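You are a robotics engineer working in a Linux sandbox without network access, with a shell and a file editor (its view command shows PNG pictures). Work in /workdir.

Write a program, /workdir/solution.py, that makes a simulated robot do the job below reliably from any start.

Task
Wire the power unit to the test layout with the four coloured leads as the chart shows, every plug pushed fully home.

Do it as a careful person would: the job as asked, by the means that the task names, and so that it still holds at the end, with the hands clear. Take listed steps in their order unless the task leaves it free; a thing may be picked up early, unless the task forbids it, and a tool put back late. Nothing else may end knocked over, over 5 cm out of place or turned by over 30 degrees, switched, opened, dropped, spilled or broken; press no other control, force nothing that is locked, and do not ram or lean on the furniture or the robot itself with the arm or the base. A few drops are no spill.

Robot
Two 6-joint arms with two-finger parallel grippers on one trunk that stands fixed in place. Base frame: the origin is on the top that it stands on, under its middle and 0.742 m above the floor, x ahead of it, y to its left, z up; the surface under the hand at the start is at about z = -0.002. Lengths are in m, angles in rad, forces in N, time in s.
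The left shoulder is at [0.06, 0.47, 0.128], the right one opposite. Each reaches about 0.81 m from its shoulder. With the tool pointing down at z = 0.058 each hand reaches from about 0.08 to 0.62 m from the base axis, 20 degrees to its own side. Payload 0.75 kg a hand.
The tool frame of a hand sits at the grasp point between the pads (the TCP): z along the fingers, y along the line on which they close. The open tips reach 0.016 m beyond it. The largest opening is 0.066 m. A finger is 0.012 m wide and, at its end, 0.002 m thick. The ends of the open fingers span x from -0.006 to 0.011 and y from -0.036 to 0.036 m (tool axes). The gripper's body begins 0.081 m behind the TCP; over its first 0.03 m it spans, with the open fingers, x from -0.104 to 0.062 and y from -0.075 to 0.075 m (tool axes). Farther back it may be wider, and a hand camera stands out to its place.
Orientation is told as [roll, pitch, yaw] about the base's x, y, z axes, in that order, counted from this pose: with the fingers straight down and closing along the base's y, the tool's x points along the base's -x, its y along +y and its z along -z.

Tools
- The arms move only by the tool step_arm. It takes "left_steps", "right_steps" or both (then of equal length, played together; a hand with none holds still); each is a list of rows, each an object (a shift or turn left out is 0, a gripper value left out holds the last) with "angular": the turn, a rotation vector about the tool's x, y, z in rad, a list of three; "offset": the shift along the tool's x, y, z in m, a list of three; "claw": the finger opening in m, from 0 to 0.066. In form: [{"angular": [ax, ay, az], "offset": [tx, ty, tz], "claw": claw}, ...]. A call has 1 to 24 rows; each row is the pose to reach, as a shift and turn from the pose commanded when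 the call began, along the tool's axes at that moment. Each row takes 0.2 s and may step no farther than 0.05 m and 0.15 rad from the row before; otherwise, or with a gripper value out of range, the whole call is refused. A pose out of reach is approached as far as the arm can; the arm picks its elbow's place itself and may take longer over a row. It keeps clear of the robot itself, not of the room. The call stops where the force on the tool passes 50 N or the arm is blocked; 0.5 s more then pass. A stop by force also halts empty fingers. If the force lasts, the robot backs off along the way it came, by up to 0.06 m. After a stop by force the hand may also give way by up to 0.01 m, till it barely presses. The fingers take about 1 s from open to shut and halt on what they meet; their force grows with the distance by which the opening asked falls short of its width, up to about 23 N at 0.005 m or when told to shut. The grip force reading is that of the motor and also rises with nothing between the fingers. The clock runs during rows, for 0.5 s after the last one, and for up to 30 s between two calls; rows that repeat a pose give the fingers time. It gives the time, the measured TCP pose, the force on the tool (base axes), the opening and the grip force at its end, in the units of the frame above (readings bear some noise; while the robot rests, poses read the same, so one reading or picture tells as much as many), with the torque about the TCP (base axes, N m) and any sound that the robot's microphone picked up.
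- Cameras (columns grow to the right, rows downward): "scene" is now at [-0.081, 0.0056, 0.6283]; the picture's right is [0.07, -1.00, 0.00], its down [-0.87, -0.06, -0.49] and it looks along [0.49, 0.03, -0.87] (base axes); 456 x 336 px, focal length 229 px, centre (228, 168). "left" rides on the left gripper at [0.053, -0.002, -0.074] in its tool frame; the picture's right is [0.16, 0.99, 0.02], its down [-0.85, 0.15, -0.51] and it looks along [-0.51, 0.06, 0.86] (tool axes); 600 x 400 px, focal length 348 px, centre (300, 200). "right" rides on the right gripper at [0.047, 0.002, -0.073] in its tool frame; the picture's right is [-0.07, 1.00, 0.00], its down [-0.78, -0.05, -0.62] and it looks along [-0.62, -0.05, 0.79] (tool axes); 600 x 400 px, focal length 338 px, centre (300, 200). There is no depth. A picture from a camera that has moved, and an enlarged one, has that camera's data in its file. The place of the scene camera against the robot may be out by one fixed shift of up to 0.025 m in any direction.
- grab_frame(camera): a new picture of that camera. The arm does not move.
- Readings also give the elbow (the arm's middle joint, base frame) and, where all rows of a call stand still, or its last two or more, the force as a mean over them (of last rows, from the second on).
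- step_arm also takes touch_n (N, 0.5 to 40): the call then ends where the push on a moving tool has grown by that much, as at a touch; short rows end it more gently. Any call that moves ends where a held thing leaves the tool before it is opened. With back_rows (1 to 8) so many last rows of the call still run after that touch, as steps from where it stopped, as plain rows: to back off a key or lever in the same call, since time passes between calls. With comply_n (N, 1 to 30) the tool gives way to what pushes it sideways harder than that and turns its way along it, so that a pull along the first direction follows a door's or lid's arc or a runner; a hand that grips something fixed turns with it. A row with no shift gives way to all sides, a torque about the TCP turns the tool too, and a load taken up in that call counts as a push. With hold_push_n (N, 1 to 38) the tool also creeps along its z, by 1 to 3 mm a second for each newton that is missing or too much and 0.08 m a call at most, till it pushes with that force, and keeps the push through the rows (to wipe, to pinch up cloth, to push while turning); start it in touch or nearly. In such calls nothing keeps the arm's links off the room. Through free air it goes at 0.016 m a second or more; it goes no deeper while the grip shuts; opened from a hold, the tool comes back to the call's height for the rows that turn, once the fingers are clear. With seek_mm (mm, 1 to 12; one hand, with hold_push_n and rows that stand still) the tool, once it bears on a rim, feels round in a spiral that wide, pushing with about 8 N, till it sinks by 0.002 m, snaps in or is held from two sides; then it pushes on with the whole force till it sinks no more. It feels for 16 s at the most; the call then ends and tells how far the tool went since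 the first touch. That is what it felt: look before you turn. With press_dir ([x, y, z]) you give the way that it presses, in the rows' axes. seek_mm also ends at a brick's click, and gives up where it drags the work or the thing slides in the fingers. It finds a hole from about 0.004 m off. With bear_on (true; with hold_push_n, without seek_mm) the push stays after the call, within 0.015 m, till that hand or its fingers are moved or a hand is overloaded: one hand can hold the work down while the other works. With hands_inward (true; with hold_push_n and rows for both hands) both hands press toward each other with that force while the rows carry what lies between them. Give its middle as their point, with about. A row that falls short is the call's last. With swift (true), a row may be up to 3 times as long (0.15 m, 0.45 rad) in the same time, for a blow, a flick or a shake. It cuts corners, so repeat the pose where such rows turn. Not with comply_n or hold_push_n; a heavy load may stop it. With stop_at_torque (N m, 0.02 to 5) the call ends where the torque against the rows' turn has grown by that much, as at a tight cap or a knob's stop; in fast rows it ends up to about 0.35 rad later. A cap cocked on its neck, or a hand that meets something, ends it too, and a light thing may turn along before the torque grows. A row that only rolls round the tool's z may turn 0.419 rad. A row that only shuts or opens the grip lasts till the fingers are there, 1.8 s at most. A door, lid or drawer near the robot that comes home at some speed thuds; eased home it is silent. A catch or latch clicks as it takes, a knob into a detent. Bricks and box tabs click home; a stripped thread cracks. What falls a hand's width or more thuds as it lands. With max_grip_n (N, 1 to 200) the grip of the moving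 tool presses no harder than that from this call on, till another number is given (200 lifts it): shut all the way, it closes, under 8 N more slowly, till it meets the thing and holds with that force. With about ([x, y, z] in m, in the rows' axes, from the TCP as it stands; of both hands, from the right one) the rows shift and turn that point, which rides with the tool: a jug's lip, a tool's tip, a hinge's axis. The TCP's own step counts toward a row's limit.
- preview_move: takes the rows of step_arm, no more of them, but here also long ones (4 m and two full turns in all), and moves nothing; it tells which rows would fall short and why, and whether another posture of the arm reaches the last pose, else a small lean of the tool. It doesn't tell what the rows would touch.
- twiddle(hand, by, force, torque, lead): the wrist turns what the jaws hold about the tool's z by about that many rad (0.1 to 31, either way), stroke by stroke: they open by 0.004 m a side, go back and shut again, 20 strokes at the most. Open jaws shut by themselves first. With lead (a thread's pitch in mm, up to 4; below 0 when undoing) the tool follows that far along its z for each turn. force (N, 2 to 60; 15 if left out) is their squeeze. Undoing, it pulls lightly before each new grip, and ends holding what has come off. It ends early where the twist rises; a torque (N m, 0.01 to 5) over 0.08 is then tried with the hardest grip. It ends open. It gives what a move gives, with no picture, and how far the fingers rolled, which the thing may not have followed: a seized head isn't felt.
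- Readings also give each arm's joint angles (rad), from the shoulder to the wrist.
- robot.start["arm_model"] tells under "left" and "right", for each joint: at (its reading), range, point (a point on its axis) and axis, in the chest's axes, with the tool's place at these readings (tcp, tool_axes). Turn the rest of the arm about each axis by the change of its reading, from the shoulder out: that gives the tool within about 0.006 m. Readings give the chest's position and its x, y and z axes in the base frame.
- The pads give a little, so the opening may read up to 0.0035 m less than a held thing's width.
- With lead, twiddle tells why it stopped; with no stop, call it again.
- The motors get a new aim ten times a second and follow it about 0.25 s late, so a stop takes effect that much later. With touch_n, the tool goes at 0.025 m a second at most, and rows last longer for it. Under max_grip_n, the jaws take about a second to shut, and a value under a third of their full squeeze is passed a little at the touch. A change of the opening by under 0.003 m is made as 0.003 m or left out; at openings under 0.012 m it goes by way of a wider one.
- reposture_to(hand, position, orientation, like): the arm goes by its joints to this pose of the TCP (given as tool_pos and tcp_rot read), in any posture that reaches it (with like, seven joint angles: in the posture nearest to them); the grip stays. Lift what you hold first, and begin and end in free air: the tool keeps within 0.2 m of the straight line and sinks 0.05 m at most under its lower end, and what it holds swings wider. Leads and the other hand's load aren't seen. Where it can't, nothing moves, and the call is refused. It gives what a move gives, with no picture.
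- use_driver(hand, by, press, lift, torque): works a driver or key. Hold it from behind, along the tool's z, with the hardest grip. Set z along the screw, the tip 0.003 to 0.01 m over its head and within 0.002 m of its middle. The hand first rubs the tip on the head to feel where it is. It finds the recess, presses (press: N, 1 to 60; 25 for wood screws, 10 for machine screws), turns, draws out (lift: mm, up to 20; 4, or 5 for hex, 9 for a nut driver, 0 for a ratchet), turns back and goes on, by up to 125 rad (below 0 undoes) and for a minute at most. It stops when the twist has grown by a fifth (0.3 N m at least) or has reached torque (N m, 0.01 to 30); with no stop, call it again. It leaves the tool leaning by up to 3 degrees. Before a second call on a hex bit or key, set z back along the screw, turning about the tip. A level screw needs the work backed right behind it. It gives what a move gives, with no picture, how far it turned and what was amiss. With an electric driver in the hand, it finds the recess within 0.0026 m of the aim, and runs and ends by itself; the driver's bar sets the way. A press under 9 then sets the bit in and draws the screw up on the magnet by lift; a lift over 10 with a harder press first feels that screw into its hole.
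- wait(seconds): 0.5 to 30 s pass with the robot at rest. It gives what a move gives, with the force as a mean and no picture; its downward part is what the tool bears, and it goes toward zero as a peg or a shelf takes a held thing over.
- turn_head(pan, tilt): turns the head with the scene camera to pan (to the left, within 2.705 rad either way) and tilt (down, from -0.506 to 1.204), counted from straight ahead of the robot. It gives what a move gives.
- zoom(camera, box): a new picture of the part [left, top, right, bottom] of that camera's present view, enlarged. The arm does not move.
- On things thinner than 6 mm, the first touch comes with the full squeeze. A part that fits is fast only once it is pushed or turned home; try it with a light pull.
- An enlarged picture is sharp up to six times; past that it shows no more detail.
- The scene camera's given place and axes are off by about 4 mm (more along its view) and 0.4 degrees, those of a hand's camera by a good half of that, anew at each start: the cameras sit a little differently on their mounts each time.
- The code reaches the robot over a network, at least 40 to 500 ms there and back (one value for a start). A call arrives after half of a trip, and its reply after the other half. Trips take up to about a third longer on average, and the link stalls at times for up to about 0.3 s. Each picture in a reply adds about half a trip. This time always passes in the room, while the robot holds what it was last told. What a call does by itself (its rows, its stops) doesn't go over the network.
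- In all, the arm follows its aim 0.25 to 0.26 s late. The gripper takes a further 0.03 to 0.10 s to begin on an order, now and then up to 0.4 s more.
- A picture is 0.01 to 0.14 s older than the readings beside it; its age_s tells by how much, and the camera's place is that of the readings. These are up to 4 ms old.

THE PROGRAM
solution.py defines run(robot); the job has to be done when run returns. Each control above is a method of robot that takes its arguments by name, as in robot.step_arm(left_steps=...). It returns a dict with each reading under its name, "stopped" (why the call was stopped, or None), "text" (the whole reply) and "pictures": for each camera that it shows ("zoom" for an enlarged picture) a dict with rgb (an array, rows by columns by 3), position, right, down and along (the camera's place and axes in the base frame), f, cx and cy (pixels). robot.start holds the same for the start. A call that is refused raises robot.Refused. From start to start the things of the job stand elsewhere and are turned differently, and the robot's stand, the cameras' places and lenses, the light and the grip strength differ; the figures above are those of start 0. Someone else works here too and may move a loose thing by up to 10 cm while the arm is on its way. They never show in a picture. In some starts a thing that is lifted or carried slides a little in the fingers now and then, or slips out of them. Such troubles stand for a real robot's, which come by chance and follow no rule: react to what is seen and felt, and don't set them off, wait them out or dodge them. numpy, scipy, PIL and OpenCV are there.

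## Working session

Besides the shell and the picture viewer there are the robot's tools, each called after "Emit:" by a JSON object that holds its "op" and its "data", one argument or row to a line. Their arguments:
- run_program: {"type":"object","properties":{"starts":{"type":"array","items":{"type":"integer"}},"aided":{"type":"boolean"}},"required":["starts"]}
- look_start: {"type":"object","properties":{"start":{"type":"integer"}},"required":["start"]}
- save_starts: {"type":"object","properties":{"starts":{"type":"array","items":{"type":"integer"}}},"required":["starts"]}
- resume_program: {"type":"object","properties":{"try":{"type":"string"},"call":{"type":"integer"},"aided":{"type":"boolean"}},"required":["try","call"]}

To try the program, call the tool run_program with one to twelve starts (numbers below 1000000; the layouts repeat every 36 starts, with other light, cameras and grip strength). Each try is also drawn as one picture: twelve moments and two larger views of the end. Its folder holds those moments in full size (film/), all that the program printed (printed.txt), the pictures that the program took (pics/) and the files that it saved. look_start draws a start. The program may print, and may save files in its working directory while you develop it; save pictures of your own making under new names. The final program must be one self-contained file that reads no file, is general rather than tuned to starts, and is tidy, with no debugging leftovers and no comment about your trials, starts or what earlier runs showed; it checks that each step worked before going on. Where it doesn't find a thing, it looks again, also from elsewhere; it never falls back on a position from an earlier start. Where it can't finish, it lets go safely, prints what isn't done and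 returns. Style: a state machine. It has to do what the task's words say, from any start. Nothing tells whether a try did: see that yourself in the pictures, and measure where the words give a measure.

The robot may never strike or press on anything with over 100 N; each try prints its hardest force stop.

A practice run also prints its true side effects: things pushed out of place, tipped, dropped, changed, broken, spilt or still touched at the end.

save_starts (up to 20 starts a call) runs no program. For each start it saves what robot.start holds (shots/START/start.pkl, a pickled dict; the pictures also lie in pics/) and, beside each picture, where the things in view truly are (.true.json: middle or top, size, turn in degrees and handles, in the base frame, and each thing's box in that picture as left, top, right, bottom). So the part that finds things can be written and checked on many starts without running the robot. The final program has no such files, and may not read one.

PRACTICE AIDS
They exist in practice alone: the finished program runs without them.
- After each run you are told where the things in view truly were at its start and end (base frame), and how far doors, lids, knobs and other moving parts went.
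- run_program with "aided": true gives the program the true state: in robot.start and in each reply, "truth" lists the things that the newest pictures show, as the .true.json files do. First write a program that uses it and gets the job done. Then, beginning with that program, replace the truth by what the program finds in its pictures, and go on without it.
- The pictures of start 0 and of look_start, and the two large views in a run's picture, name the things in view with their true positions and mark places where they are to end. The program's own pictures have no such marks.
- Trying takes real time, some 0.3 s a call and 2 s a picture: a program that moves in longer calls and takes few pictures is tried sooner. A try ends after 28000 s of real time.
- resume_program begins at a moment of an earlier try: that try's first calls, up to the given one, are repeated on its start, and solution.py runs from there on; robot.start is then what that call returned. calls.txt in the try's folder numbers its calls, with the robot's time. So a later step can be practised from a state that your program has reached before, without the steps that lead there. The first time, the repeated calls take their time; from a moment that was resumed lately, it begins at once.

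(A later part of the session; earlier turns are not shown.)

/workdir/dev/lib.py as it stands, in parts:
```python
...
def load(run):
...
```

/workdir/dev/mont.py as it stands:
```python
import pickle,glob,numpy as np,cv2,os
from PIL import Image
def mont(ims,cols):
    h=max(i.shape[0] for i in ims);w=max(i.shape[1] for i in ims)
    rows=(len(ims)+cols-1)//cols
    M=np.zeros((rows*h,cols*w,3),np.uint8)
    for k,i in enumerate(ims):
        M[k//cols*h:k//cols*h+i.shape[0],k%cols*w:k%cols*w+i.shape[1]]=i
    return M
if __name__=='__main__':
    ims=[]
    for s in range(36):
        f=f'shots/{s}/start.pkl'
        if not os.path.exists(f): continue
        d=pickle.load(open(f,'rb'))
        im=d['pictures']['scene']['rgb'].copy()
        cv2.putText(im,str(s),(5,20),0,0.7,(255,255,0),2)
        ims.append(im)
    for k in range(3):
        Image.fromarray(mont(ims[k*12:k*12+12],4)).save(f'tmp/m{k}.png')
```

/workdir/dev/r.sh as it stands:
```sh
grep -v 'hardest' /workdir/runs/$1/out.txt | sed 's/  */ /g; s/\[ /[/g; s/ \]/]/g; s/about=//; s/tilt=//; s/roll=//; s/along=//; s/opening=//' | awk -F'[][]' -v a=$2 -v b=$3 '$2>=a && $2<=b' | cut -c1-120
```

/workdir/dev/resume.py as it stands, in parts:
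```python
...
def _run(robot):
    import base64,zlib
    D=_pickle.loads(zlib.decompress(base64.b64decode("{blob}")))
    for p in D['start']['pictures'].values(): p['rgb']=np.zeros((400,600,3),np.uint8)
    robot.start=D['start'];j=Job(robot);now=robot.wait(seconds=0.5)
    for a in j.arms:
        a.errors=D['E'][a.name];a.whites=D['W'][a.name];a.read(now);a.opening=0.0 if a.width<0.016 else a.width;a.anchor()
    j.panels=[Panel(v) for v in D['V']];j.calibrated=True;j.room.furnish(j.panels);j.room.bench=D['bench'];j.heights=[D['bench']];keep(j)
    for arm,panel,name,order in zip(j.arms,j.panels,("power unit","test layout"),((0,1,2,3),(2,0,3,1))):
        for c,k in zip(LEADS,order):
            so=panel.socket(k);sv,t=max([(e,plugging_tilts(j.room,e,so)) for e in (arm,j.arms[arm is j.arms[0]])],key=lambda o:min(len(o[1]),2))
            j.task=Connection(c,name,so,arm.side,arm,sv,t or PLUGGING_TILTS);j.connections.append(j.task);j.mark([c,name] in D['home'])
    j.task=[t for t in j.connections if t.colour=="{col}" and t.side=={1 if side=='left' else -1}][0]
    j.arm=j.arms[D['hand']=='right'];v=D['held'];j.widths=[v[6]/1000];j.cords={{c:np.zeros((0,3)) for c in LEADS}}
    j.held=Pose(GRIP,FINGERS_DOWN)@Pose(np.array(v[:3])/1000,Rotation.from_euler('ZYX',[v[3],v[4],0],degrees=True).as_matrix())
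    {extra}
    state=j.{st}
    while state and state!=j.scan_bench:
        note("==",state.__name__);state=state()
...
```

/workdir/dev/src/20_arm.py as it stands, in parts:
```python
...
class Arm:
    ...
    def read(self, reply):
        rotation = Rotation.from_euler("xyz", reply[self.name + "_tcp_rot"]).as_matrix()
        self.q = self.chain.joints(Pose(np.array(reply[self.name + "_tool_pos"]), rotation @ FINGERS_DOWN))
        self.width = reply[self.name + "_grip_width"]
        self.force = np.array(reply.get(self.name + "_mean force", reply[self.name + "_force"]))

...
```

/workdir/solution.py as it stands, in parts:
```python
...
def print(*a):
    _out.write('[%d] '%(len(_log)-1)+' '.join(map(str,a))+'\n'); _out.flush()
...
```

```bash
cd /workdir/dev; grep -e option -e ' both ' -e 'lay at' -e '== lay' -e '== pick' -e 'held' /workdir/runs/025_start84/out.txt | sed 's/  */ /g; s/\[ /[/g; s/ \]/]/g; s/about=//; s/tilt=//; s/roll=//; s/along=//; s/opening=//' | awk -F'[][]' '$2>=440 && $2<=960' | cut -c1-130 | head -90
```

```text
[463] option blue Grasp(3.141592653589793, -0.25, 0, -0.002, 0.027, crowded=False)
[463] option yellow None
[468] both blue [177.5 307.8 -0.1] ypr [152.1 1. -0.4] w 12.20 m 0.91 bench -0.0092
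[468] == pick_up left ('blue', 'power unit')
[476] held blue [-1.3 -0.3 -2.1] ypr [-179.6 15.3 0.5] w 12.33 m 0.84 0.0112
[476] == lay_down left ('blue', 'power unit')
[476] lay at [0.17 0.215 -0.0028] 1.1
[498] option blue Grasp(3.141592653589793, 0.0, 0, -0.002, 0.027, crowded=False)
[498] option yellow None
[503] both blue [144.2 220.6 0.4] ypr [125.1 -0.2 -5.7] w 12.15 m 0.84 bench -0.009
[503] == pick_up left ('blue', 'power unit')
[511] held blue [-1.3 -0.3 -0.8] ypr [-179.8 -3.3 -5.8] w 12.33 m 0.88 0.012
[511] == lay_down left ('blue', 'power unit')
[511] lay at [0.14 0.2 -0.0028] 1.1
[530] option blue None
[530] option yellow None
[560] option blue Grasp(3.141592653589793, 0.0, 0, -0.002, 0.027, crowded=False)
[560] option yellow None
[565] both blue [143.4 154.4 -0.] ypr [161.4 -0.2 -5.6] w 12.21 m 0.88 bench -0.009
[565] == pick_up left ('blue', 'power unit')
[573] held blue [-1.3 -0.4 0.8] ypr [-179.9 -6.4 -0.8] w 12.32 m 0.90 0.0112
[573] == lay_down left ('blue', 'power unit')
[573] lay at [0.14 0.155 -0.0026] 1.1
[594] option blue Grasp(3.141592653589793, 0.0, 0, -0.002, 0.027, crowded=False)
[594] option yellow None
[599] both blue [113. 148. -0.6] ypr [138.2 -0.6 -12.2] w 12.26 m 0.93 bench -0.0088
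[599] == pick_up left ('blue', 'power unit')
[607] held blue [-2.5 -0.4 1.1] ypr [-180. -4.3 -0.] w 12.30 m 0.93 0.0112
[607] == lay_down left ('blue', 'power unit')
[607] lay at [0.14 0.155 -0.0024] 1.1
[630] option blue Grasp(3.141592653589793, 0.0, 0, -0.002, 0.027, crowded=False)
[630] option yellow None
[635] both blue [121.2 157. 0.2] ypr [136.5 -0.3 -12.1] w 12.25 m 0.84 bench -0.0085
[635] == pick_up left ('blue', 'power unit')
[643] held blue [-0.3 -0.3 -0.5] ypr [-179.3 -4.3 -5.3] w 12.30 m 0.91 0.0116
[643] == lay_down left ('blue', 'power unit')
[643] lay at [0.14 0.155 -0.0024] 1.1
[662] option blue None
[662] option yellow None
[689] option blue None
[689] option yellow None
[716] option blue None
[716] option yellow None
[747] option blue None
[747] option yellow None
[774] option blue None
[774] option yellow Grasp(0, 0.38, 0, -0.006, 0.027, crowded=False)
[777] option blue None
[777] option yellow Grasp(0, 0.38, 0, -0.006, 0.021, crowded=False)
[782] both yellow [214.7 96.4 2.8] ypr [-33.4 1.8 3.4] w 12.53 m 1.00 bench -0.0085
[782] == pick_up left ('yellow', 'power unit')
[790] held yellow [6.6 -0.3 -4.1] ypr [0.8 19.7 0.8] w 12.32 m 0.82 0.0112
[795] held yellow [6. -0.4 -2.8] ypr [0.2 20.2 0.8] w 12.32 m 0.77 0.0112
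[811] held yellow [6.2 -0.3 -3.3] ypr [0.4 18.1 1.4] w 12.32 m 0.76 0.0112
[827] option blue None
[855] option blue Grasp(3.141592653589793, 0.0, 0, -0.002, 0.027, crowded=False)
[860] option blue Grasp(3.141592653589793, 0.0, 0, -0.002, 0.021, crowded=False)
[865] option blue Grasp(3.141592653589793, 0.0, 0, 0.002, 0.027, crowded=False)
[870] both blue [156.1 95.3 0.5] ypr [144.4 -1.2 -15.8] w 12.13 m 0.87 bench -0.0082
[870] == pick_up left ('blue', 'power unit')
[878] held blue [4.1 -0.5 -3.4] ypr [-178.5 -2.3 -8.5] w 12.30 m 0.76 0.0124
[878] == lay_down left ('blue', 'power unit')
[878] lay at [0.14 0.125 -0.0017] 1.1
[898] option blue None
[926] option blue Grasp(3.141592653589793, 0.0, 0, -0.002, 0.027, crowded=False)
[931] both blue [158.7 70.3 0.5] ypr [-179.7 -0.3 -17.] w 12.22 m 0.90 bench -0.0079
[931] == pick_up left ('blue', 'power unit')
[939] held blue [-2.4 -0.3 -0.8] ypr [-179.8 -2.4 -6.1] w 12.27 m 0.80 0.012
[939] == lay_down left ('blue', 'power unit')
[939] lay at [0.17 0.065 -0.0014] 1.1
[956] option blue Grasp(0, 0.38, 0.25, -0.002, 0.027, crowded=False)
```

```bash
cd /workdir/dev; cat > /tmp/a.py <<'E'
from lib import *
L=load('025_start84')
print([(i,n) for i,(n,k,o) in enumerate(L) if n=='grab_frame' and 440<i<960 and k['camera']=='left'])
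E
PYTHONPATH=. python3 /tmp/a.py; cat pp.py; sh r.sh 025_start84 939 1010 | grep -v -e settle -e push
```

```text
import sys
from lib import *
run=sys.argv[1];cols=int(sys.argv[2]);sc=float(sys.argv[3]);want=[int(x) for x in sys.argv[4:]]
L=load(run);ims=[]
for i in want:
    for c,p in L[i][2]['pictures'].items():
        ims.append(label(np.ascontiguousarray(p['rgb'][::-1,::-1]),i))
show(ims,cols,sc)
[939] held blue [-2.4 -0.3 -0.8] ypr [-179.8 -2.4 -6.1] w 12.27 m 0.80 0.012
[939] == lay_down left ('blue', 'power unit')
[939] lay at [0.17 0.065 -0.0014] 1.1
[943] == let_go left ('blue', 'power unit')
[946] == begin_round left ('blue', 'power unit')
[946] == scan_bench left ('blue', 'power unit')
[950] spot blue [0.162 0.061 -0.003] blue [162.1 62.4 -1.1] ypr [102.4 1.1 -18.4] w 12.37 m 1.00
[956] == choose left ('blue', 'power unit')
[956] option blue Grasp(0, 0.38, 0.25, -0.002, 0.027, crowded=False)
[956] == approach left ('blue', 'power unit')
[959] seen blue [162.4 63.5 -0.5] ypr [102.5 0.5 -16.4] w 12.45 m 1.00
[961] seen blue [162.7 63.4 0.1] ypr [102.8 0.4 -17.5] w 12.45 m 1.00
[961] both blue [162.8 63.1 0.3] ypr [102.4 -0.2 -19.7] w 12.36 m 1.00 bench -0.0075
[961] == pick_up left ('blue', 'power unit')
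[966] shut 0.0156 [1.5 -2.8 0.43]
[968] held blue [2.1 -0.2 -1.] ypr [0.7 20.2 -33.4] w 12.30 m 0.88 0.0156
[968] == carry left ('blue', 'power unit')
[970] == line_up left ('blue', 'power unit')
[973] held blue [1.6 -0.4 0.2] ypr [0.6 19.9 -32.6] w 12.30 m 0.89 0.0156
[973] hole 0.97 [0. -0.3 0.3]
[973] == enter left ('blue', 'power unit')
[986] held blue [2.1 -0.5 -0.6] ypr [-0.1 16.8 -32.7] w 12.30 m 0.89 0.0156
[986] PUSHED 0 True [0.6 -0.6 0.] -0.2
[986] == release left ('blue', 'power unit')
[990] seat blue [-0.3 -0.3 0.1] 1.0
[990] == begin_round left ('blue', 'power unit')
[990] == check_socket left ('blue', 'power unit')
[993] seat yellow [0.2 -0.1 0.] 0.95
[993] == check_socket left ('yellow', 'power unit')
[995] seat green [0.1 -0.5 0.] 0.81
[995] == check_socket left ('green', 'power unit')
[997] seat blue [-0.2 -0.6 0.1] 1.0
[997] == check_socket left ('blue', 'power unit')
[999] seat red [0.1 -0.9 0.1] 0.99
[999] == check_socket left ('red', 'power unit')
[1003] seat green [0.3 0.1 0.] 1.0
[1003] == check_socket right ('green', 'test layout')
[1005] seat red [0.2 0.5 0.1] 1.0
[1005] == check_socket right ('red', 'test layout')
[1007] seat yellow [0.1 -0. 0.1] 0.95
[1007] == check_socket right ('yellow', 'test layout')
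[1009] seat blue [-0.5 -0.5 0.] 1.0
[1009] == begin_round right ('blue', 'test layout')
[1009] == finish right ('blue', 'test layout')
[1010] All four leads are wired as the chart shows.
[1010] cpu 67.241595103Traceback (most recent call last):
  File "/tmp/a.py", line 1, in <module>
    from lib import *
  File "/workdir/dev/lib.py", line 3, in <module>
    from mont import mont,Image
  File "/workdir/dev/mont.py", line 1, in <module>
    import pickle,glob,numpy as np,cv2,os
ModuleNotFoundError: No module named 'cv2'
```

```bash
cd /workdir/dev; cat > a_tmp.py <<'E'
from lib import *
L=load('025_start84')
print([i for i,(n,k,o) in enumerate(L) if n=='grab_frame' and 440<i<960 and k['camera']=='left'])
E
python3 a_tmp.py; ls /workdir/runs/025_start84/film
```

```text
[453, 456, 458, 460, 463, 487, 490, 493, 495, 498, 521, 524, 527, 529, 548, 551, 554, 556, 559, 582, 585, 588, 590, 593, 616, 619, 622, 625, 629, 652, 654, 656, 658, 661, 679, 683, 686, 688, 705, 708, 710, 712, 715, 734, 737, 742, 744, 746, 762, 766, 770, 773, 818, 820, 822, 824, 826, 846, 849, 851, 853, 855, 887, 890, 893, 895, 897, 917, 920, 922, 924, 926, 949, 952, 954, 956]
00_0s.png
01_53s.png
02_95s.png
03_151s.png
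04_237s.png
05_369s.png
06_515s.png
07_715s.png
08_883s.png
09_1089s.png
10_1271s.png
11_1532s.png
```

```bash
cd /workdir/dev; python3 pp.py 025_start84 3 0.85 453 487 521 582 652 818 887 917 949
```

```text
(no output)
```

View /workdir/tmp/m.png

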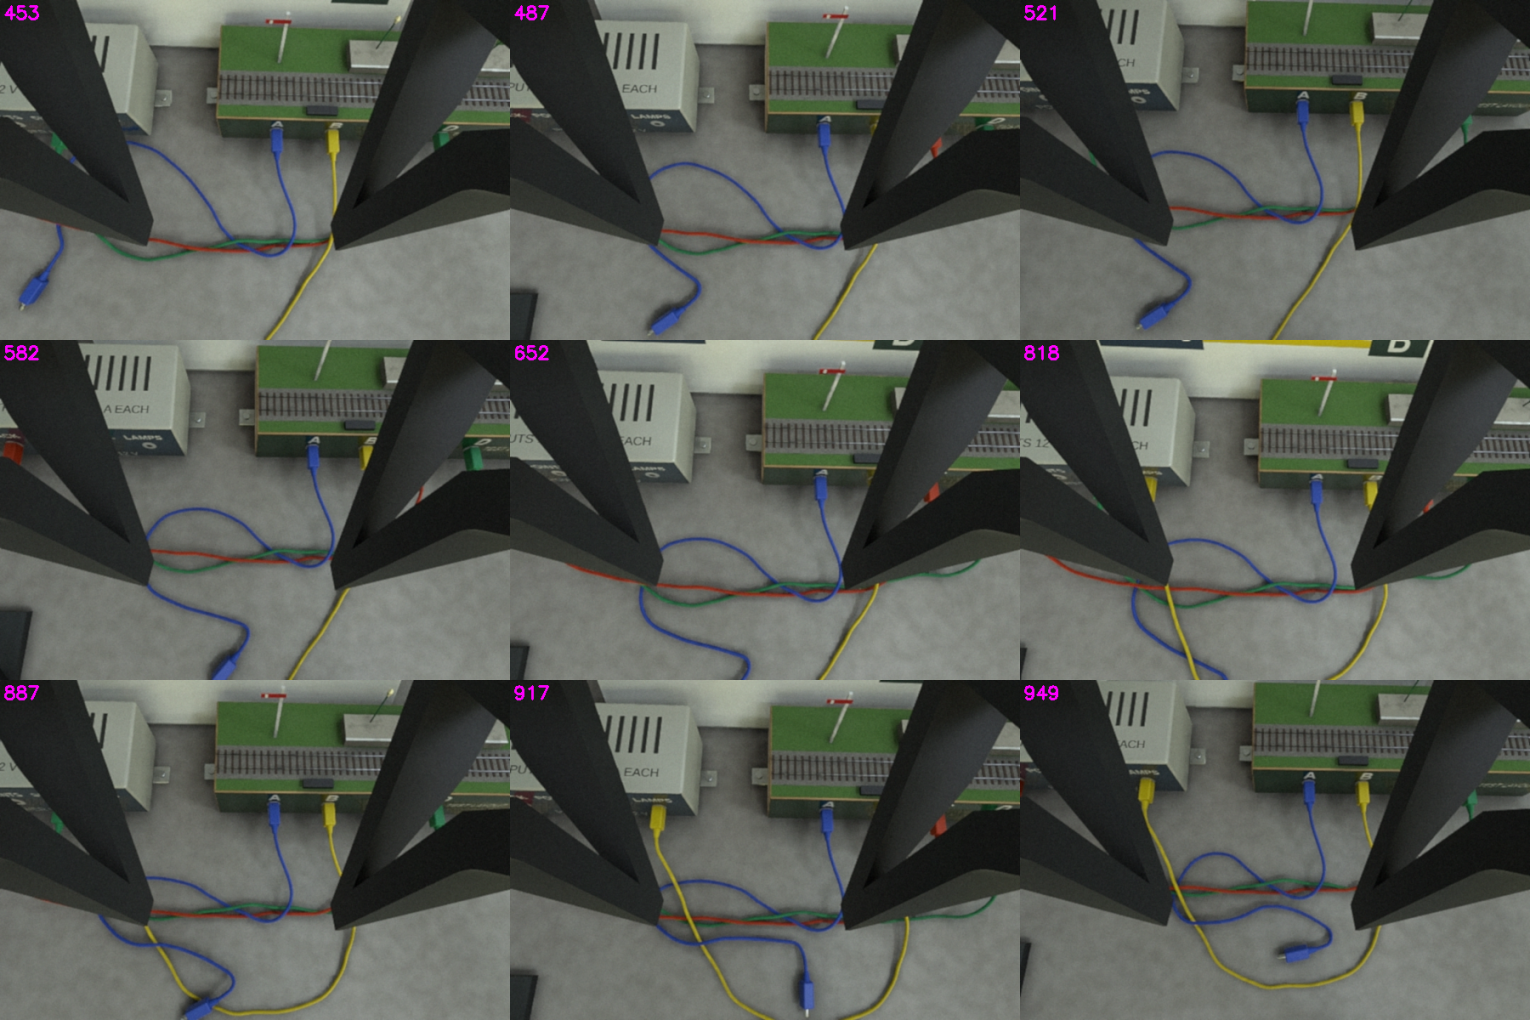

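```bash
cd /workdir/dev; cat > lays.py <<'E'
import glob,re,numpy as np
num=lambda s:[float(x) for x in re.findall(r'-?\d+\.?\d*(?:e-?\d+)?',s)]
w=lambda a:(a+180)%360-180
for f in sorted(glob.glob('/workdir/runs/0[12]*/out.txt')):
    Ls=open(f).read().split('\n');last=None
    for i,l in enumerate(Ls):
        if ' both ' in l:
            m=re.search(r'both (\w+) \[(.*?)\] ypr \[(.*?)\]',l)
            if m: last=(m[1],num(m[2]),num(m[3]))
        if 'lay at' in l and last:
            v=num(l[l.index('lay at'):]);
            if len(v)<4: continue
            spot=np.array(v[:2])*1000;yaw=np.degrees(v[3])
            arm=[x for x in Ls[:i] if '== lay_down' in x][-1].split()[3]
            for l2 in Ls[i:]:
                m=re.search(r'(?:seen|both) (\w+) \[(.*?)\] ypr \[(.*?)\]',l2) or re.search(r'spot \w+ \[.*?\] (\w+) \[(.*?)\] ypr \[(.*?)\]',l2)
                if m and m[1]==last[0] and np.linalg.norm(np.array(num(m[2])[:2])-spot)<70:
                    p0=np.array(last[1][:2]);y0=last[2][0];h=np.array([np.cos(np.radians(y0)),np.sin(np.radians(y0))])
                    d=spot-(p0-120*h);nat=np.degrees(np.arctan2(d[1],d[0]));y1=num(m[3])[0]
                    print(f.split('/')[3],arm[0],last[0][0],p0.round(),round(y0),'->',spot.round(),round(yaw),'| nat',round(nat),'len',round(np.linalg.norm(d)),'| got',round(y1),'err',round(w(y1-yaw)),'bend',round(w(nat-yaw)),'moved',round(np.linalg.norm(np.array(num(m[2])[:2])-spot)))
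                    break
E
python3 lays.py
```

```text
013_start0 r g [ 349. -171.] -87 -> [ 275. -125.] 57 | nat -133 len 101 | got -34 err -92 bend 170 moved 3
015_start14 l r [294. 127.] 113 -> [290. 100.] 57 | nat 121 len 97 | got 87 err 30 bend 64 moved 13
015_start28 r r [ 396. -432.] -82 -> [ 260. -230.] 57 | nat 145 len 146 | got -45 err -102 bend 88 moved 49
015_start31 r b [ 143. -214.] -116 -> [ 245. -185.] 57 | nat -58 len 93 | got 67 err 10 bend -115 moved 8
015_start31 r b [ 235. -193.] 68 -> [ 245. -185.] 57 | nat 65 len 131 | got 69 err 11 bend 8 moved 11
015_start31 r b [ 240. -194.] 69 -> [ 245. -185.] 57 | nat 68 len 130 | got 72 err 15 bend 11 moved 8
015_start31 r b [232. -72.] 82 -> [ 245. -170.] 57 | nat 36 len 36 | got 77 err 20 bend -22 moved 6
015_start31 r b [ 240. -171.] 77 -> [ 245. -185.] 57 | nat 73 len 108 | got -101 err -158 bend 15 moved 8
015_start31 r b [ 238. -182.] 79 -> [ 245. -185.] 57 | nat 75 len 119 | got 73 err 15 bend 18 moved 10
015_start31 r b [ 275. -209.] 78 -> [ 245. -185.] 57 | nat 92 len 142 | got 41 err -16 bend 35 moved 5
015_start31 r b [ 242. -188.] 42 -> [ 245. -185.] 57 | nat 42 len 124 | got 42 err -15 bend -15 moved 6
015_start31 r b [ 242. -190.] 42 -> [ 245. -185.] 57 | nat 43 len 126 | got 43 err -14 bend -14 moved 6
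015_start31 r b [ 273. -153.] 60 -> [ 245. -185.] 57 | nat 66 len 79 | got 7 err -50 bend 9 moved 16
015_start31 r b [ 231. -178.] 8 -> [ 245. -185.] 57 | nat 4 len 133 | got 8 err -49 bend -53 moved 14
015_start31 r b [ 233. -177.] 8 -> [ 245. -185.] 57 | nat 4 len 131 | got 8 err -49 bend -53 moved 14
015_start31 r b [ 248. -239.] 43 -> [ 245. -185.] 57 | nat 58 len 160 | got -44 err -101 bend 1 moved 4
017_start14 l r [355. 293.] 99 -> [275. 260.] 85 | nat 139 len 132 | got 127 err 42 bend 54 moved 1
017_start14 l g [339. 391.] 83 -> [305. 335.] 54 | nat 106 len 66 | got 76 err 22 bend 53 moved 22
017_start14 l r [250. 255.] 141 -> [230. 185.] 57 | nat 178 len 114 | got -24 err -81 bend 120 moved 7
017_start17 r b [  97. -313.] -44 -> [155.   5.] -57 | nat 58 len 276 | got -6 err 52 bend 116 moved 27
017_start17 l g [331. 410.] 86 -> [245. 260.] 59 | nat -159 len 84 | got 57 err -1 bend 143 moved 10
017_start17 l y [213. 480.] 93 -> [215. 230.] 64 | nat -92 len 131 | got 48 err -16 bend -156 moved 5
017_start17 l b [189. -25.] -67 -> [185.  35.] -36 | nat -49 len 67 | got -65 err -28 bend -13 moved 11
017_start22 l g [357. 318.] 116 -> [275. 290.] 87 | nat 150 len 157 | got 127 err 39 bend 62 moved 10
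017_start26 r b [ 162. -131.] -100 -> [170.   5.] -71 | nat 127 len 22 | got -62 err 9 bend -161 moved 3
017_start31 r b [ 142. -214.] -116 -> [140. -10.] -87 | nat 119 len 110 | got -68 err 19 bend -154 moved 4
017_start31 l g [202. 422.] 128 -> [290. 275.] 0 | nat -74 len 54 | got 0 err 0 bend -74 moved 4
017_start35 r r [ 374. -182.] -76 -> [ 290. -190.] -48 | nat -114 len 136 | got -52 err -5 bend -66 moved 4
017_start35 r g [ 301. -269.] -139 -> [ 290. -265.] -110 | nat -143 len 126 | got 30 err 140 bend -34 moved 4
019_start49 l b [377. 294.] 80 -> [350. 305.] 52 | nat 93 len 130 | got 57 err 5 bend 41 moved 2
019_start50 l r [353. 293.] 100 -> [275. 275.] 73 | nat 134 len 141 | got 116 err 43 bend 61 moved 15
019_start58 l g [357. 312.] 117 -> [275. 290.] 89 | nat 148 len 161 | got 126 err 37 bend 60 moved 9
019_start58 l y [220. 403.] 55 -> [245. 260.] 57 | nat -25 len 104 | got 25 err -32 bend -83 moved 2
019_start62 r b [ 163. -130.] -101 -> [155.   5.] -72 | nat 150 len 35 | got -50 err 22 bend -138 moved 1
019_start62 l r [366. 352.] 75 -> [260. 275.] 50 | nat 153 len 86 | got 36 err -14 bend 102 moved 3
019_start62 l y [213. 444.] 79 -> [200. 230.] 50 | nat -84 len 97 | got 17 err -33 bend -134 moved 1
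019_start67 r b [ 143. -210.] -126 -> [170.  35.] -57 | nat 106 len 154 | got -50 err 8 bend 164 moved 3
020_start37 r r [ 330. -312.] -83 -> [ 335. -370.] -55 | nat -84 len 178 | got -54 err 1 bend -28 moved 2
020_start37 l r [270. 234.] 113 -> [245. 245.] 85 | nat 121 len 142 | got 92 err 7 bend 36 moved 17
020_start38 l r [382. 247.] 106 -> [335. 170.] 77 | nat 154 len 88 | got 84 err 7 bend 78 moved 31
020_start53 r b [ 102. -314.] -44 -> [170.   5.] -57 | nat 57 len 283 | got -3 err 54 bend 114 moved 12
020_start53 l y [212. 480.] 94 -> [215. 230.] 63 | nat -92 len 130 | got 73 err 10 bend -156 moved 3
020_start53 l y [218. 236.] 73 -> [215. 215.] 43 | nat 71 len 99 | got 39 err -4 bend 28 moved 4
020_start54 r b [ 178. -182.] -57 -> [290.  50.] -28 | nat 36 len 221 | got 160 err -172 bend 64 moved 65
020_start54 l b [319.  56.] 58 -> [290.  65.] 30 | nat 73 len 116 | got 39 err 9 bend 43 moved 1
020_start59 l r [393. 242.] 101 -> [335. 230.] 72 | nat 128 len 133 | got 71 err -2 bend 55 moved 2
020_start60 l r [352. 292.] 129 -> [275. 275.] 100 | nat 153 len 170 | got 134 err 34 bend 53 moved 8
020_start63 r g [270. -85.] -75 -> [ 260. -115.] 0 | nat -82 len 148 | got -17 err -17 bend -82 moved 10
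020_start63 l y [244. 414.] 76 -> [155. 200.] 47 | nat -122 len 114 | got 23 err -24 bend -169 moved 3
020_start66 r g [ 361. -165.] -87 -> [ 305. -175.] -58 | nat -111 len 140 | got -62 err -3 bend -53 moved 1
020_start68 r g [ 265. -331.] -92 -> [ 230. -250.] -64 | nat -134 len 55 | got -40 err 24 bend -70 moved 5
023_start72 r g [ 349. -170.] -87 -> [ 305. -295.] 0 | nat -99 len 248 | got -14 err -14 bend -99 moved 5
023_start72 r b [ 285. -245.] -100 -> [290. -55.] 0 | nat 102 len 74 | got 7 err 7 bend 102 moved 1
023_start77 l r [379. 278.] 87 -> [275. 245.] 59 | nat 138 len 130 | got 65 err 7 bend 80 moved 5
023_start80 l g [392. 362.] 78 -> [245. 260.] 50 | nat 173 len 124 | got 105 err 55 bend 123 moved 47
023_start82 r y [ 275. -169.] -71 -> [ 305. -190.] -43 | nat -63 len 151 | got -47 err -4 bend -20 moved 3
023_start91 l g [331. 320.] 87 -> [215. 215.] 59 | nat 172 len 111 | got 80 err 21 bend 113 moved 31
025_start101 l g [358. 366.] 112 -> [275. 260.] 63 | nat 178 len 128 | got 89 err 26 bend 114 moved 42
025_start101 l r [363. 233.] 74 -> [305. 245.] 47 | nat 101 len 129 | got 70 err 24 bend 54 moved 19
025_start101 l y [116. 338.] 34 -> [140. 200.] 3 | nat -30 len 143 | got 0 err -4 bend -33 moved 2
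025_start107 r y [ 109. -283.] -134 -> [ 155. -205.] -63 | nat -167 len 39 | got -45 err 18 bend -104 moved 9
025_start73 r r [ 329. -311.] -83 -> [ 335. -370.] -54 | nat -83 len 179 | got -55 err 0 bend -29 moved 2
025_start73 r y [  97. -163.] -130 -> [ 140. -160.] -63 | nat -111 len 95 | got -55 err 8 bend -48 moved 2
025_start73 l r [261. 228.] 123 -> [245. 230.] 63 | nat 129 len 131 | got 109 err 46 bend 66 moved 31
025_start73 l b [ 18. 290.] 108 -> [170. 200.] 63 | nat 12 len 116 | got 22 err -41 bend -51 moved 10
025_start74 l r [379. 276.] 112 -> [305. 305.] 63 | nat 130 len 184 | got 61 err -2 bend 67 moved 5
025_start76 r b [ 197. -379.] -93 -> [ 290. -310.] -62 | nat -30 len 101 | got -69 err -8 bend 31 moved 15
025_start76 l y [ 63. 308.] 123 -> [140. 200.] 63 | nat -28 len 14 | got 49 err -14 bend -91 moved 6
025_start76 l r [265. 184.] 142 -> [290. 170.] 63 | nat 139 len 92 | got 134 err 71 bend 76 moved 19
025_start84 r y [ 122. -231.] -123 -> [ 155. -205.] -63 | nat -113 len 81 | got -66 err -3 bend -50 moved 5
025_start84 l b [178. 308.] 152 -> [170. 215.] 63 | nat -162 len 119 | got 125 err 62 bend 135 moved 28
025_start84 l b [144. 221.] 125 -> [140. 200.] 63 | nat 133 len 107 | got 124 err 61 bend 70 moved 21
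025_start84 l b [143. 154.] 161 -> [140. 155.] 63 | nat 162 len 123 | got 139 err 76 bend 99 moved 30
025_start84 l b [113. 148.] 138 -> [140. 155.] 63 | nat 126 len 107 | got 137 err 74 bend 63 moved 20
025_start84 l b [121. 157.] 136 -> [140. 155.] 63 | nat 130 len 106 | got 134 err 71 bend 67 moved 21
025_start84 l b [156.  95.] 144 -> [140. 125.] 63 | nat 139 len 151 | got 117 err 54 bend 76 moved 9
025_start84 l b [159.  70.] -180 -> [170.  65.] 63 | nat -177 len 109 | got 102 err 39 bend 120 moved 8
025_start85 l b [398. 296.] 71 -> [350. 305.] 42 | nat 94 len 122 | got 51 err 9 bend 52 moved 11
025_start86 l r [354. 330.] 101 -> [275. 290.] 63 | nat 143 len 129 | got -73 err -136 bend 80 moved 43
025_start93 r y [  73. -149.] -59 -> [230. -25.] 0 | nat 6 len 220 | got 5 err 5 bend 6 moved 2
025_start97 l b [ 97. 241.] 140 -> [140. 200.] 63 | nat 143 len 61 | got 63 err 0 bend 80 moved 3
```

```bash
cd /workdir/dev; cat src/30_rings.py src/50_plugs.py src/52_leads.py src/60_chart.py; cat resume.py
```

```text
# ---------------------------------------------------------------- sockets

def sample(image, pixels):
    return ndimage.map_coordinates(image, [pixels[..., 1], pixels[..., 0]], order=1, mode="nearest")


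def ellipse_through(points):
    """Centre, the matrix that maps the unit circle on the ellipse, and the points' relative misfit."""
    centre, size, angle = cv2.fitEllipse(points.astype(np.float32))
    shape = turn([0, 0, np.radians(angle)])[:2, :2] * np.maximum(np.nan_to_num(size), 0.1) / 2
    radii = np.linalg.norm(np.linalg.solve(shape, (points - centre).T), axis=0)
    return np.array(centre), shape, radii - 1


def find_rings(picture):
    """Sockets: whole light rings with a small dark hole. Gives centre and long radius in pixels."""
    grey = cv2.GaussianBlur(cv2.cvtColor(picture.rgb, cv2.COLOR_RGB2GRAY).astype(np.float32), (0, 0), 0.6)
    angles = np.linspace(0, 2 * np.pi, 36, endpoint=False)
    circle = np.column_stack([np.cos(angles), np.sin(angles)])
    radii = np.linspace(0.7, 1.3, 25)
    rings = []
    for level in range(40, 220, 15):
        contours, tree = cv2.findContours((grey > level).astype(np.uint8), cv2.RETR_CCOMP, cv2.CHAIN_APPROX_NONE)
        for k, contour in enumerate(contours):
            if tree[0, k, 2] < 0 or not 22 <= len(contour) <= 700:
                continue
            centre, shape, misfit = ellipse_through(contour[:, 0].astype(float))
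            if not misfit.std() < 0.09 or any(np.linalg.norm(centre - c) < r for c, r in rings):
                continue
            shape = shape * (1 + 0.5 / np.linalg.norm(shape, axis=0))
            spokes = circle @ shape.T
            profile = sample(grey, centre + spokes[:, None] * radii[:, None])
            light, dark = np.median(profile[:, 0]), np.median(profile[:, -1])
            middle = (light + dark) / 2
            if light < 1.35 * dark + 5 or profile[:, 0].min() < middle or sample(grey, centre[None])[0] > middle:
                continue
            falling = np.minimum.accumulate(profile, axis=1)
            edge = np.array([np.interp(-middle, -row, radii) for row in falling])
            centre, shape, misfit = ellipse_through(centre + spokes * edge[:, None])
            inner = sample(grey, centre + 0.56 * circle @ shape.T)
            if misfit.std() < 0.02 and inner.min() > 0.9 * middle and np.median(inner) > (light + middle) / 2:
                rings.append((centre, np.linalg.norm(shape, axis=0).max()))
    return rings


# ---------------------------------------------------------------- plugs and cords

# How far a plug may stray from a guess: along and about its own x, y, z, and in size.
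LYING = (0.01, 0.01, 0.003, 0.1, 0.05, 0.3, 0.03)
HELD = (0.005, 0.003, 0.004, 0.04, 0.2, 0.05, 0.001)
SEATED = (0.005, 0.002, 0.0002, 0.1, 0.03, 0.03, 0.001)


def tint(picture, colour):
    """How strongly each pixel has a lead's colour; the bench's brightness counts as one."""
    if colour not in picture.tints:
        balanced = cv2.GaussianBlur(picture.rgb / picture.white, (0, 0), 0.5 if picture.f < 500 else 1.2)
        hue, saturation, value = cv2.split(cv2.cvtColor(balanced.astype(np.float32), cv2.COLOR_RGB2HSV))
        lead_hue, lead_saturation = LEADS[colour]
        like = np.clip((32 - abs((hue - lead_hue + 180) % 360 - 180)) / 14, 0, 1)
        picture.tints[colour] = like * value * np.clip(2 * saturation / lead_saturation - 0.6, 0, 1)
    return picture.tints[colour]


def circle_at(x, radius):
    angles = np.linspace(0, 2 * np.pi, 24, endpoint=False)
    return np.column_stack([np.full(24, x), radius * np.cos(angles), radius * np.sin(angles)])


def rounded_box(half, radius):
    ball = np.vstack([circle_at(np.sin(a), np.cos(a)) for a in np.linspace(-np.pi / 2, np.pi / 2, 9)])
    corners = np.array(list(product((-1, 1), repeat=3)))
    return np.vstack([c * (np.array(half) - radius) + radius * ball[np.all(ball * c > -1e-9, 1)] for c in corners])


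@dataclass(eq=False)
class Plug:
    """A plug: the middle of its body with x toward the pin, and the body's width, which scales the rest."""

    colour: str
    pose: Pose
    width: float
    roll: float = 0.0           # how far a twisted cord or a grip by the edges turns the body about its length
    match: float = 0.0          # the share of its outline that the pictures bear out
    beside: np.ndarray = None   # points of the leads that lie round it

    FACE, TIP, TAIL = 1.075, 1.775, -1.9
    BODY = rounded_box((FACE, 0.5, 0.5), 0.165)
    BOOT = np.vstack([circle_at(-FACE, 0.335), circle_at(TAIL, 0.205)])
    CORD = np.vstack([circle_at(TAIL + 0.05, 0.22), circle_at(TAIL - 1, 0.3)])

    @property
    def half_span(self):
        return self.width / 2 * (abs(np.cos(self.roll)) + abs(np.sin(self.roll)))

    def point(self, along):
        return self.pose.outer([along * self.width, 0, 0])

    def pixels(self, picture, points):
        return picture.project(self.pose.outer(self.width * points @ turn([-self.roll, 0, 0])))

    def outline(self, picture):
        """Points of the model on its coloured outline, and the outline's normals in the picture."""
        hulls = []
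        for part in (self.BODY, self.BOOT, self.CORD):
            pixels = self.pixels(picture, part).astype(np.float32)
            order = cv2.convexHull(pixels, returnPoints=False)[:, 0]
            hulls.append((part[np.r_[order, order[0]]], pixels[np.r_[order, order[0]]]))
        points, normals = [], []
        for (part, pixels), count in zip(hulls, (80, 30)):
            sides = np.diff(pixels, axis=0)
            run = np.r_[0, np.cumsum(np.linalg.norm(sides, axis=1))]
            for at in np.interp((np.arange(count) + 0.5) / count * run[-1], run, np.arange(len(run))):
                k, t = int(at), at % 1
                pixel = (pixels[k] + t * sides[k]).tolist()
                if all(other is pixels or cv2.pointPolygonTest(other, pixel, False) < 0 for _, other in hulls):
                    points.append(part[k] + t * (part[k + 1] - part[k]))
                    normals.append([sides[k, 1], -sides[k, 0]])
        return np.array(points), unit(np.array(normals))

    def edges(self, picture, reach):
        """Looks across the outline for the colour's edge: model points, normals, pixels found, share found."""
        points, normals = self.outline(picture)
        scale = picture.f / np.linalg.norm(self.pose.p - picture.camera.p)
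        steps = np.linspace(-1, 1, 2 * int(reach * scale) + 9) * (int(reach * scale) + 4)
        lines = self.pixels(picture, points)[:, None] + normals[:, None] * steps[:, None]
        profiles = np.sqrt(sample(tint(picture, self.colour), lines) + 0.05)
        fall = ndimage.gaussian_filter1d(-profiles, 1.5, axis=1, order=1, mode="nearest")
        best = (fall * (1 - 0.4 * (steps / steps[-1]) ** 2)).argmax(1)
        rows = np.arange(len(points))
        found = fall[rows, best] > 0.022
        return points[found], normals[found] / scale, lines[rows, best][found], found.mean()

    def fouled(self, picture):
        """Whether a picture from behind shows a cord across the pin, where it would be pinched."""
        strip = np.array([[(x, y, 0.5) for y in np.linspace(-0.55, 0.55, 11)] for x in np.linspace(1.2, 1.7, 6)])
        colour = sum(sample(tint(picture, lead), self.pixels(picture, strip)) for lead in LEADS)
        return np.median(colour, axis=1).max() > 0.33

    def changed(self, change):
        """Shifted along and turned about its own axes (six numbers), and grown by a share (the seventh)."""
        pose = self.pose @ Pose(np.array(change[:3]), turn([0, *change[4:6]]))
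        return Plug(self.colour, pose, self.width * (1 + change[6]), self.roll + change[3])

    def fitted(self, pictures, spread):
        """The plug that fits the pictures; `spread` tells how far each number may stray from this one's."""
        def misfits(values):
            plug = self.changed(values * spread)
            return [((plug.pixels(picture, points) - pixels) * normals).sum(1)
                    for picture, (points, normals, pixels, _) in zip(pictures, edges)]

        def residuals(values):
            ratio = np.concatenate(misfits(values)) / noise
            return np.r_[0.3 * np.sign(ratio) * np.sqrt(np.log1p(ratio ** 2)) * noise / 0.0001, values]

        values = np.zeros(7)
        for limit in np.geomspace(0.0035, 0.0006, 5):
            edges = [self.changed(values * spread).edges(picture, limit) for picture in pictures]
            noise = limit / 4
            values = least_squares(residuals, values, method="lm", max_nfev=60).x
        plug = self.changed(values * spread)
        plug.match = min(edge[3] * np.sum(abs(misfit) < 0.0004) / max(len(misfit), 1)
                         for misfit, edge in zip(misfits(values), edges))
        return plug


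def best_fit(guesses, picture, spread, enough):
    """Fits one guess after the other till one matches well enough; gives the best."""
    fits = []
    for guess in guesses:
        fits.append(guess.fitted([picture], spread))
        if fits[-1].match > enough:
            break
    return max(fits, key=lambda fit: fit.match)


def lead_points(picture, room, colour):
    """Where on the bench the picture shows a lead, and half the lead's thickness at each of these points."""
    mask = cv2.medianBlur((tint(picture, colour) > 0.22).astype(np.uint8), 3)
    rays, eye = picture.rays(np.column_stack([columns, rows])), picture.camera
    keep = rays[:, 2] < -0.35
    for height in (0.2, 0.13, 0.07, SOCKET_HEIGHT, 0.005):
        points = eye.p + rays * min(room.bench + height - eye.p[2], 0) / np.minimum(rays[:, 2:], -0.35)
        for block in room.furniture + room.plugs:
            keep &= block.distance(points) > 0
        for block in room.stands:
            keep &= block.distance(points) > -0.02
    inside = cv2.distanceTransform(mask, cv2.DIST_L2, 5)[rows, columns] - 0.7
    return points[keep], (inside * eye.inner(points)[:, 2] / picture.f)[keep]


def thinned(points, step):
    return np.unique(np.round(points / step), axis=0) * step


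def plug_spots(points, thickness):
    """The middles of the places where a lead is as thick as a plug."""
    thick, spots = points[thickness > 0.0042], []
    while len(thick):
        near = np.linalg.norm(thick - thick[0], axis=1) < 0.03
        spots.append(thick[near].mean(0))
        thick = thick[~near]
    return spots


def plug_near(picture, room, colour, place, width):
    """The plug of a colour that lies nearest to a place in an enlarged picture, or None."""
    points, thickness = lead_points(picture, room, colour)
    spots = plug_spots(points, thickness)
    if not spots:
        return None
    middle = min(spots, key=lambda spot: np.linalg.norm(spot - place))

    def filled(yaw):
        x, y, _ = Pose.level(middle, yaw).inner(points[::5]).T / width
        return np.sum((abs(y) < np.where(x > -Plug.FACE, 0.55, 0.3)) & (x < Plug.FACE) & (x > Plug.TAIL - 0.3))

    yaw = max(np.linspace(-np.pi, np.pi, 72), key=filled)
    guesses = [Plug(colour, Pose.level([*middle[:2], room.bench + height * width], yaw + about), width, roll)
               for about, (roll, height) in product((0, np.pi), ((0, 0.5), (0.5, 0.67), (-0.5, 0.67)))]
    plug = best_fit(guesses, picture, LYING, 0.92)
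    beside = [points[abs(plug.pose.inner(points)[:, 1]) > 0.013]]
    for other in set(LEADS) - {colour}:
        points, thickness = lead_points(picture, room, other)
        beside.append(points[thickness > 0.0005])
    plug.beside = thinned(np.vstack(beside), 0.001)
    return plug


# ---------------------------------------------------------------- chart

def lettering(rgb):
    """The light word in the middle of a dark patch, cut out and scaled to a common size; None if there is none."""
    grey = cv2.GaussianBlur(cv2.cvtColor(rgb, cv2.COLOR_RGB2GRAY), (0, 0), 0.8)
    _, light = cv2.threshold(grey, 0, 1, cv2.THRESH_OTSU)
    boxes = cv2.connectedComponentsWithStats(light)[2][1:, :4]
    low, high = boxes[:, :2], boxes[:, :2] + boxes[:, 2:]
    letters = (boxes[:, 3] > 0.2 * len(grey)) & np.all((low > 0) & (high < grey.shape[::-1]), axis=1)
    if not letters.any():
        return None
    (left, top), (right, bottom) = low[letters].min(0), high[letters].max(0)
    word = cv2.resize(grey[top:bottom, left:right].astype(np.float32), (96, 24), interpolation=cv2.INTER_AREA)
    word = cv2.GaussianBlur(word, (0, 0), 1.2).ravel()
    return unit(word - word.mean())


def socket_label(picture, panel, index):
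    """The lettering over a socket."""
    half = 0.53 * panel.spacing
    grid = front_grid(panel.socket(index), half, -half, 0.031, 0.005, 0.00025)
    return lettering(picture.colours_at(grid))


def chart_labels(picture, sheet):
    """The chart's dark label boxes: the colour of the line that ends at each, its lettering and its place."""
    grid = front_grid(sheet, 0.45, -0.45, 0.3, -0.05, 0.001)
    pixels = picture.project(grid).astype(np.float32)
    grey = cv2.cvtColor(picture.colours_at(grid), cv2.COLOR_RGB2GRAY)
    square, labels = np.float32([[0, 0], [1, 0], [1, 1], [0, 1]]), []
    for level in np.array([0.8, 0.6, 1.0]) * picture.white.mean():
        dark = (grey < level).astype(np.uint8)
        _, parts, stats, _ = cv2.connectedComponentsWithStats(1 - dark)
        dark |= (stats[:, 4] < 900)[parts]
        dark = cv2.morphologyEx(dark, cv2.MORPH_OPEN, np.ones((15, 5), np.uint8))
        for contour in cv2.findContours(dark, cv2.RETR_LIST, cv2.CHAIN_APPROX_NONE)[0]:
            area, contour = cv2.contourArea(contour), contour[:, 0]
            corners = contour[np.argmax(contour @ (2 * square.T - 1), axis=0)]
            place = grid[corners[:, 1], corners[:, 0]].mean(0)
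            if (not 900 < area < 9000 or abs(cv2.contourArea(corners) / area - 1) > 0.1
                    or any(np.linalg.norm(place - label[2]) < 0.01 for label in labels)):
                continue
            to_picture = cv2.getPerspectiveTransform(square, pixels[corners[:, 1], corners[:, 0]])

            def patch(left, right):
                spots = np.stack(np.meshgrid(np.linspace(left, right, 160), np.linspace(0.02, 0.98, 60)), -1)
                return cv2.perspectiveTransform(spots, to_picture).astype(np.float32)

            line, colour = max((sample(tint(picture, colour), patch(*side)).mean(), colour)
                               for colour in LEADS for side in ((-0.35, -0.1), (1.1, 1.35)))
            word = lettering(cv2.remap(picture.rgb, patch(0.01, 0.99), None, cv2.INTER_CUBIC))
            if line > 0.04 and word is not None:
                labels.append((colour, word, place))
    return labels


def match_labels(chart, names):
    """The socket for each lead's colour on one panel, or None while in doubt; three settle the fourth."""
    likeness = np.array([[max([word @ name for shown, word, _ in chart if shown == colour for name in words],
                              default=0.0) for words in names] for colour in LEADS])
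    rows, sockets = linear_sum_assignment(-likeness)
    sure = likeness[rows, sockets] > np.maximum(0.8, np.sort(likeness, axis=1)[:, -2] + 0.1)
    note("   labels", sockets, likeness[rows, sockets].round(2))
    return dict(zip(LEADS, sockets)) if sure.sum() >= len(LEADS) - 1 else None


"""resume.py RUN CALL STATE COLOUR SIDE(left/right) [python]: writes solution.py that goes on from that moment"""
from lib import *
import re,base64,zlib,subprocess
run,i,st,col,side=sys.argv[1],int(sys.argv[2]),*sys.argv[3:6];extra=sys.argv[6] if len(sys.argv)>6 else 'pass'
L,arms,P,panels=calibrated(run)
start={k:v for k,v in L[0][2].items() if k not in('truth','pictures')};start['pictures']={c:dict(p) for c,p in L[0][2]['pictures'].items()}
lines=[l for l in open(f'/workdir/runs/{run}/out.txt') if l.startswith('[') and int(l[1:l.index(']')])<=i]
home=[re.findall(r"'([^']*)'",l) for l in lines if '== release' in l]
held=[[float(x) for x in re.findall(r'-?\d+\.\d*',l)] for l in lines if ' held ' in l][-1]
bench=float([l for l in lines if ' bench ' in l and 'both' in l][-1].split()[-1])
hand=[l for l in lines if ' == ' in l][-1].split()[3]
D=dict(start=start,E={h:a.errors for h,a in arms.items()},W={h:a.whites for h,a in arms.items()},V=[p.values for p in panels],home=home,held=held,bench=bench,hand=hand)
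blob=base64.b64encode(zlib.compress(pickle.dumps(D))).decode()
subprocess.run(['sh','/workdir/dev/build.sh'])
open('/workdir/solution.py','a').write(f'''
def _run(robot):
    import base64,zlib
    D=_pickle.loads(zlib.decompress(base64.b64decode("{blob}")))
    for p in D['start']['pictures'].values(): p['rgb']=np.zeros((400,600,3),np.uint8)
    robot.start=D['start'];j=Job(robot);now=robot.wait(seconds=0.5)
    for a in j.arms:
        a.errors=D['E'][a.name];a.whites=D['W'][a.name];a.read(now);a.opening=0.0 if a.width<0.016 else a.width;a.anchor()
    j.panels=[Panel(v) for v in D['V']];j.calibrated=True;j.room.furnish(j.panels);j.room.bench=D['bench'];j.heights=[D['bench']];keep(j)
    for arm,panel,name,order in zip(j.arms,j.panels,("power unit","test layout"),((0,1,2,3),(2,0,3,1))):
        for c,k in zip(LEADS,order):
            so=panel.socket(k);sv,t=max([(e,plugging_tilts(j.room,e,so)) for e in (arm,j.arms[arm is j.arms[0]])],key=lambda o:min(len(o[1]),2))
            j.task=Connection(c,name,so,arm.side,arm,sv,t or PLUGGING_TILTS);j.connections.append(j.task);j.mark([c,name] in D['home'])
    j.task=[t for t in j.connections if t.colour=="{col}" and t.side=={1 if side=='left' else -1}][0]
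    j.arm=j.arms[D['hand']=='right'];v=D['held'];j.widths=[v[6]/1000];j.cords={{c:np.zeros((0,3)) for c in LEADS}}
    j.held=Pose(GRIP,FINGERS_DOWN)@Pose(np.array(v[:3])/1000,Rotation.from_euler('ZYX',[v[3],v[4],0],degrees=True).as_matrix())
    {extra}
    state=j.{st}
    while state and state!=j.scan_bench:
        note("==",state.__name__);state=state()
''')
```

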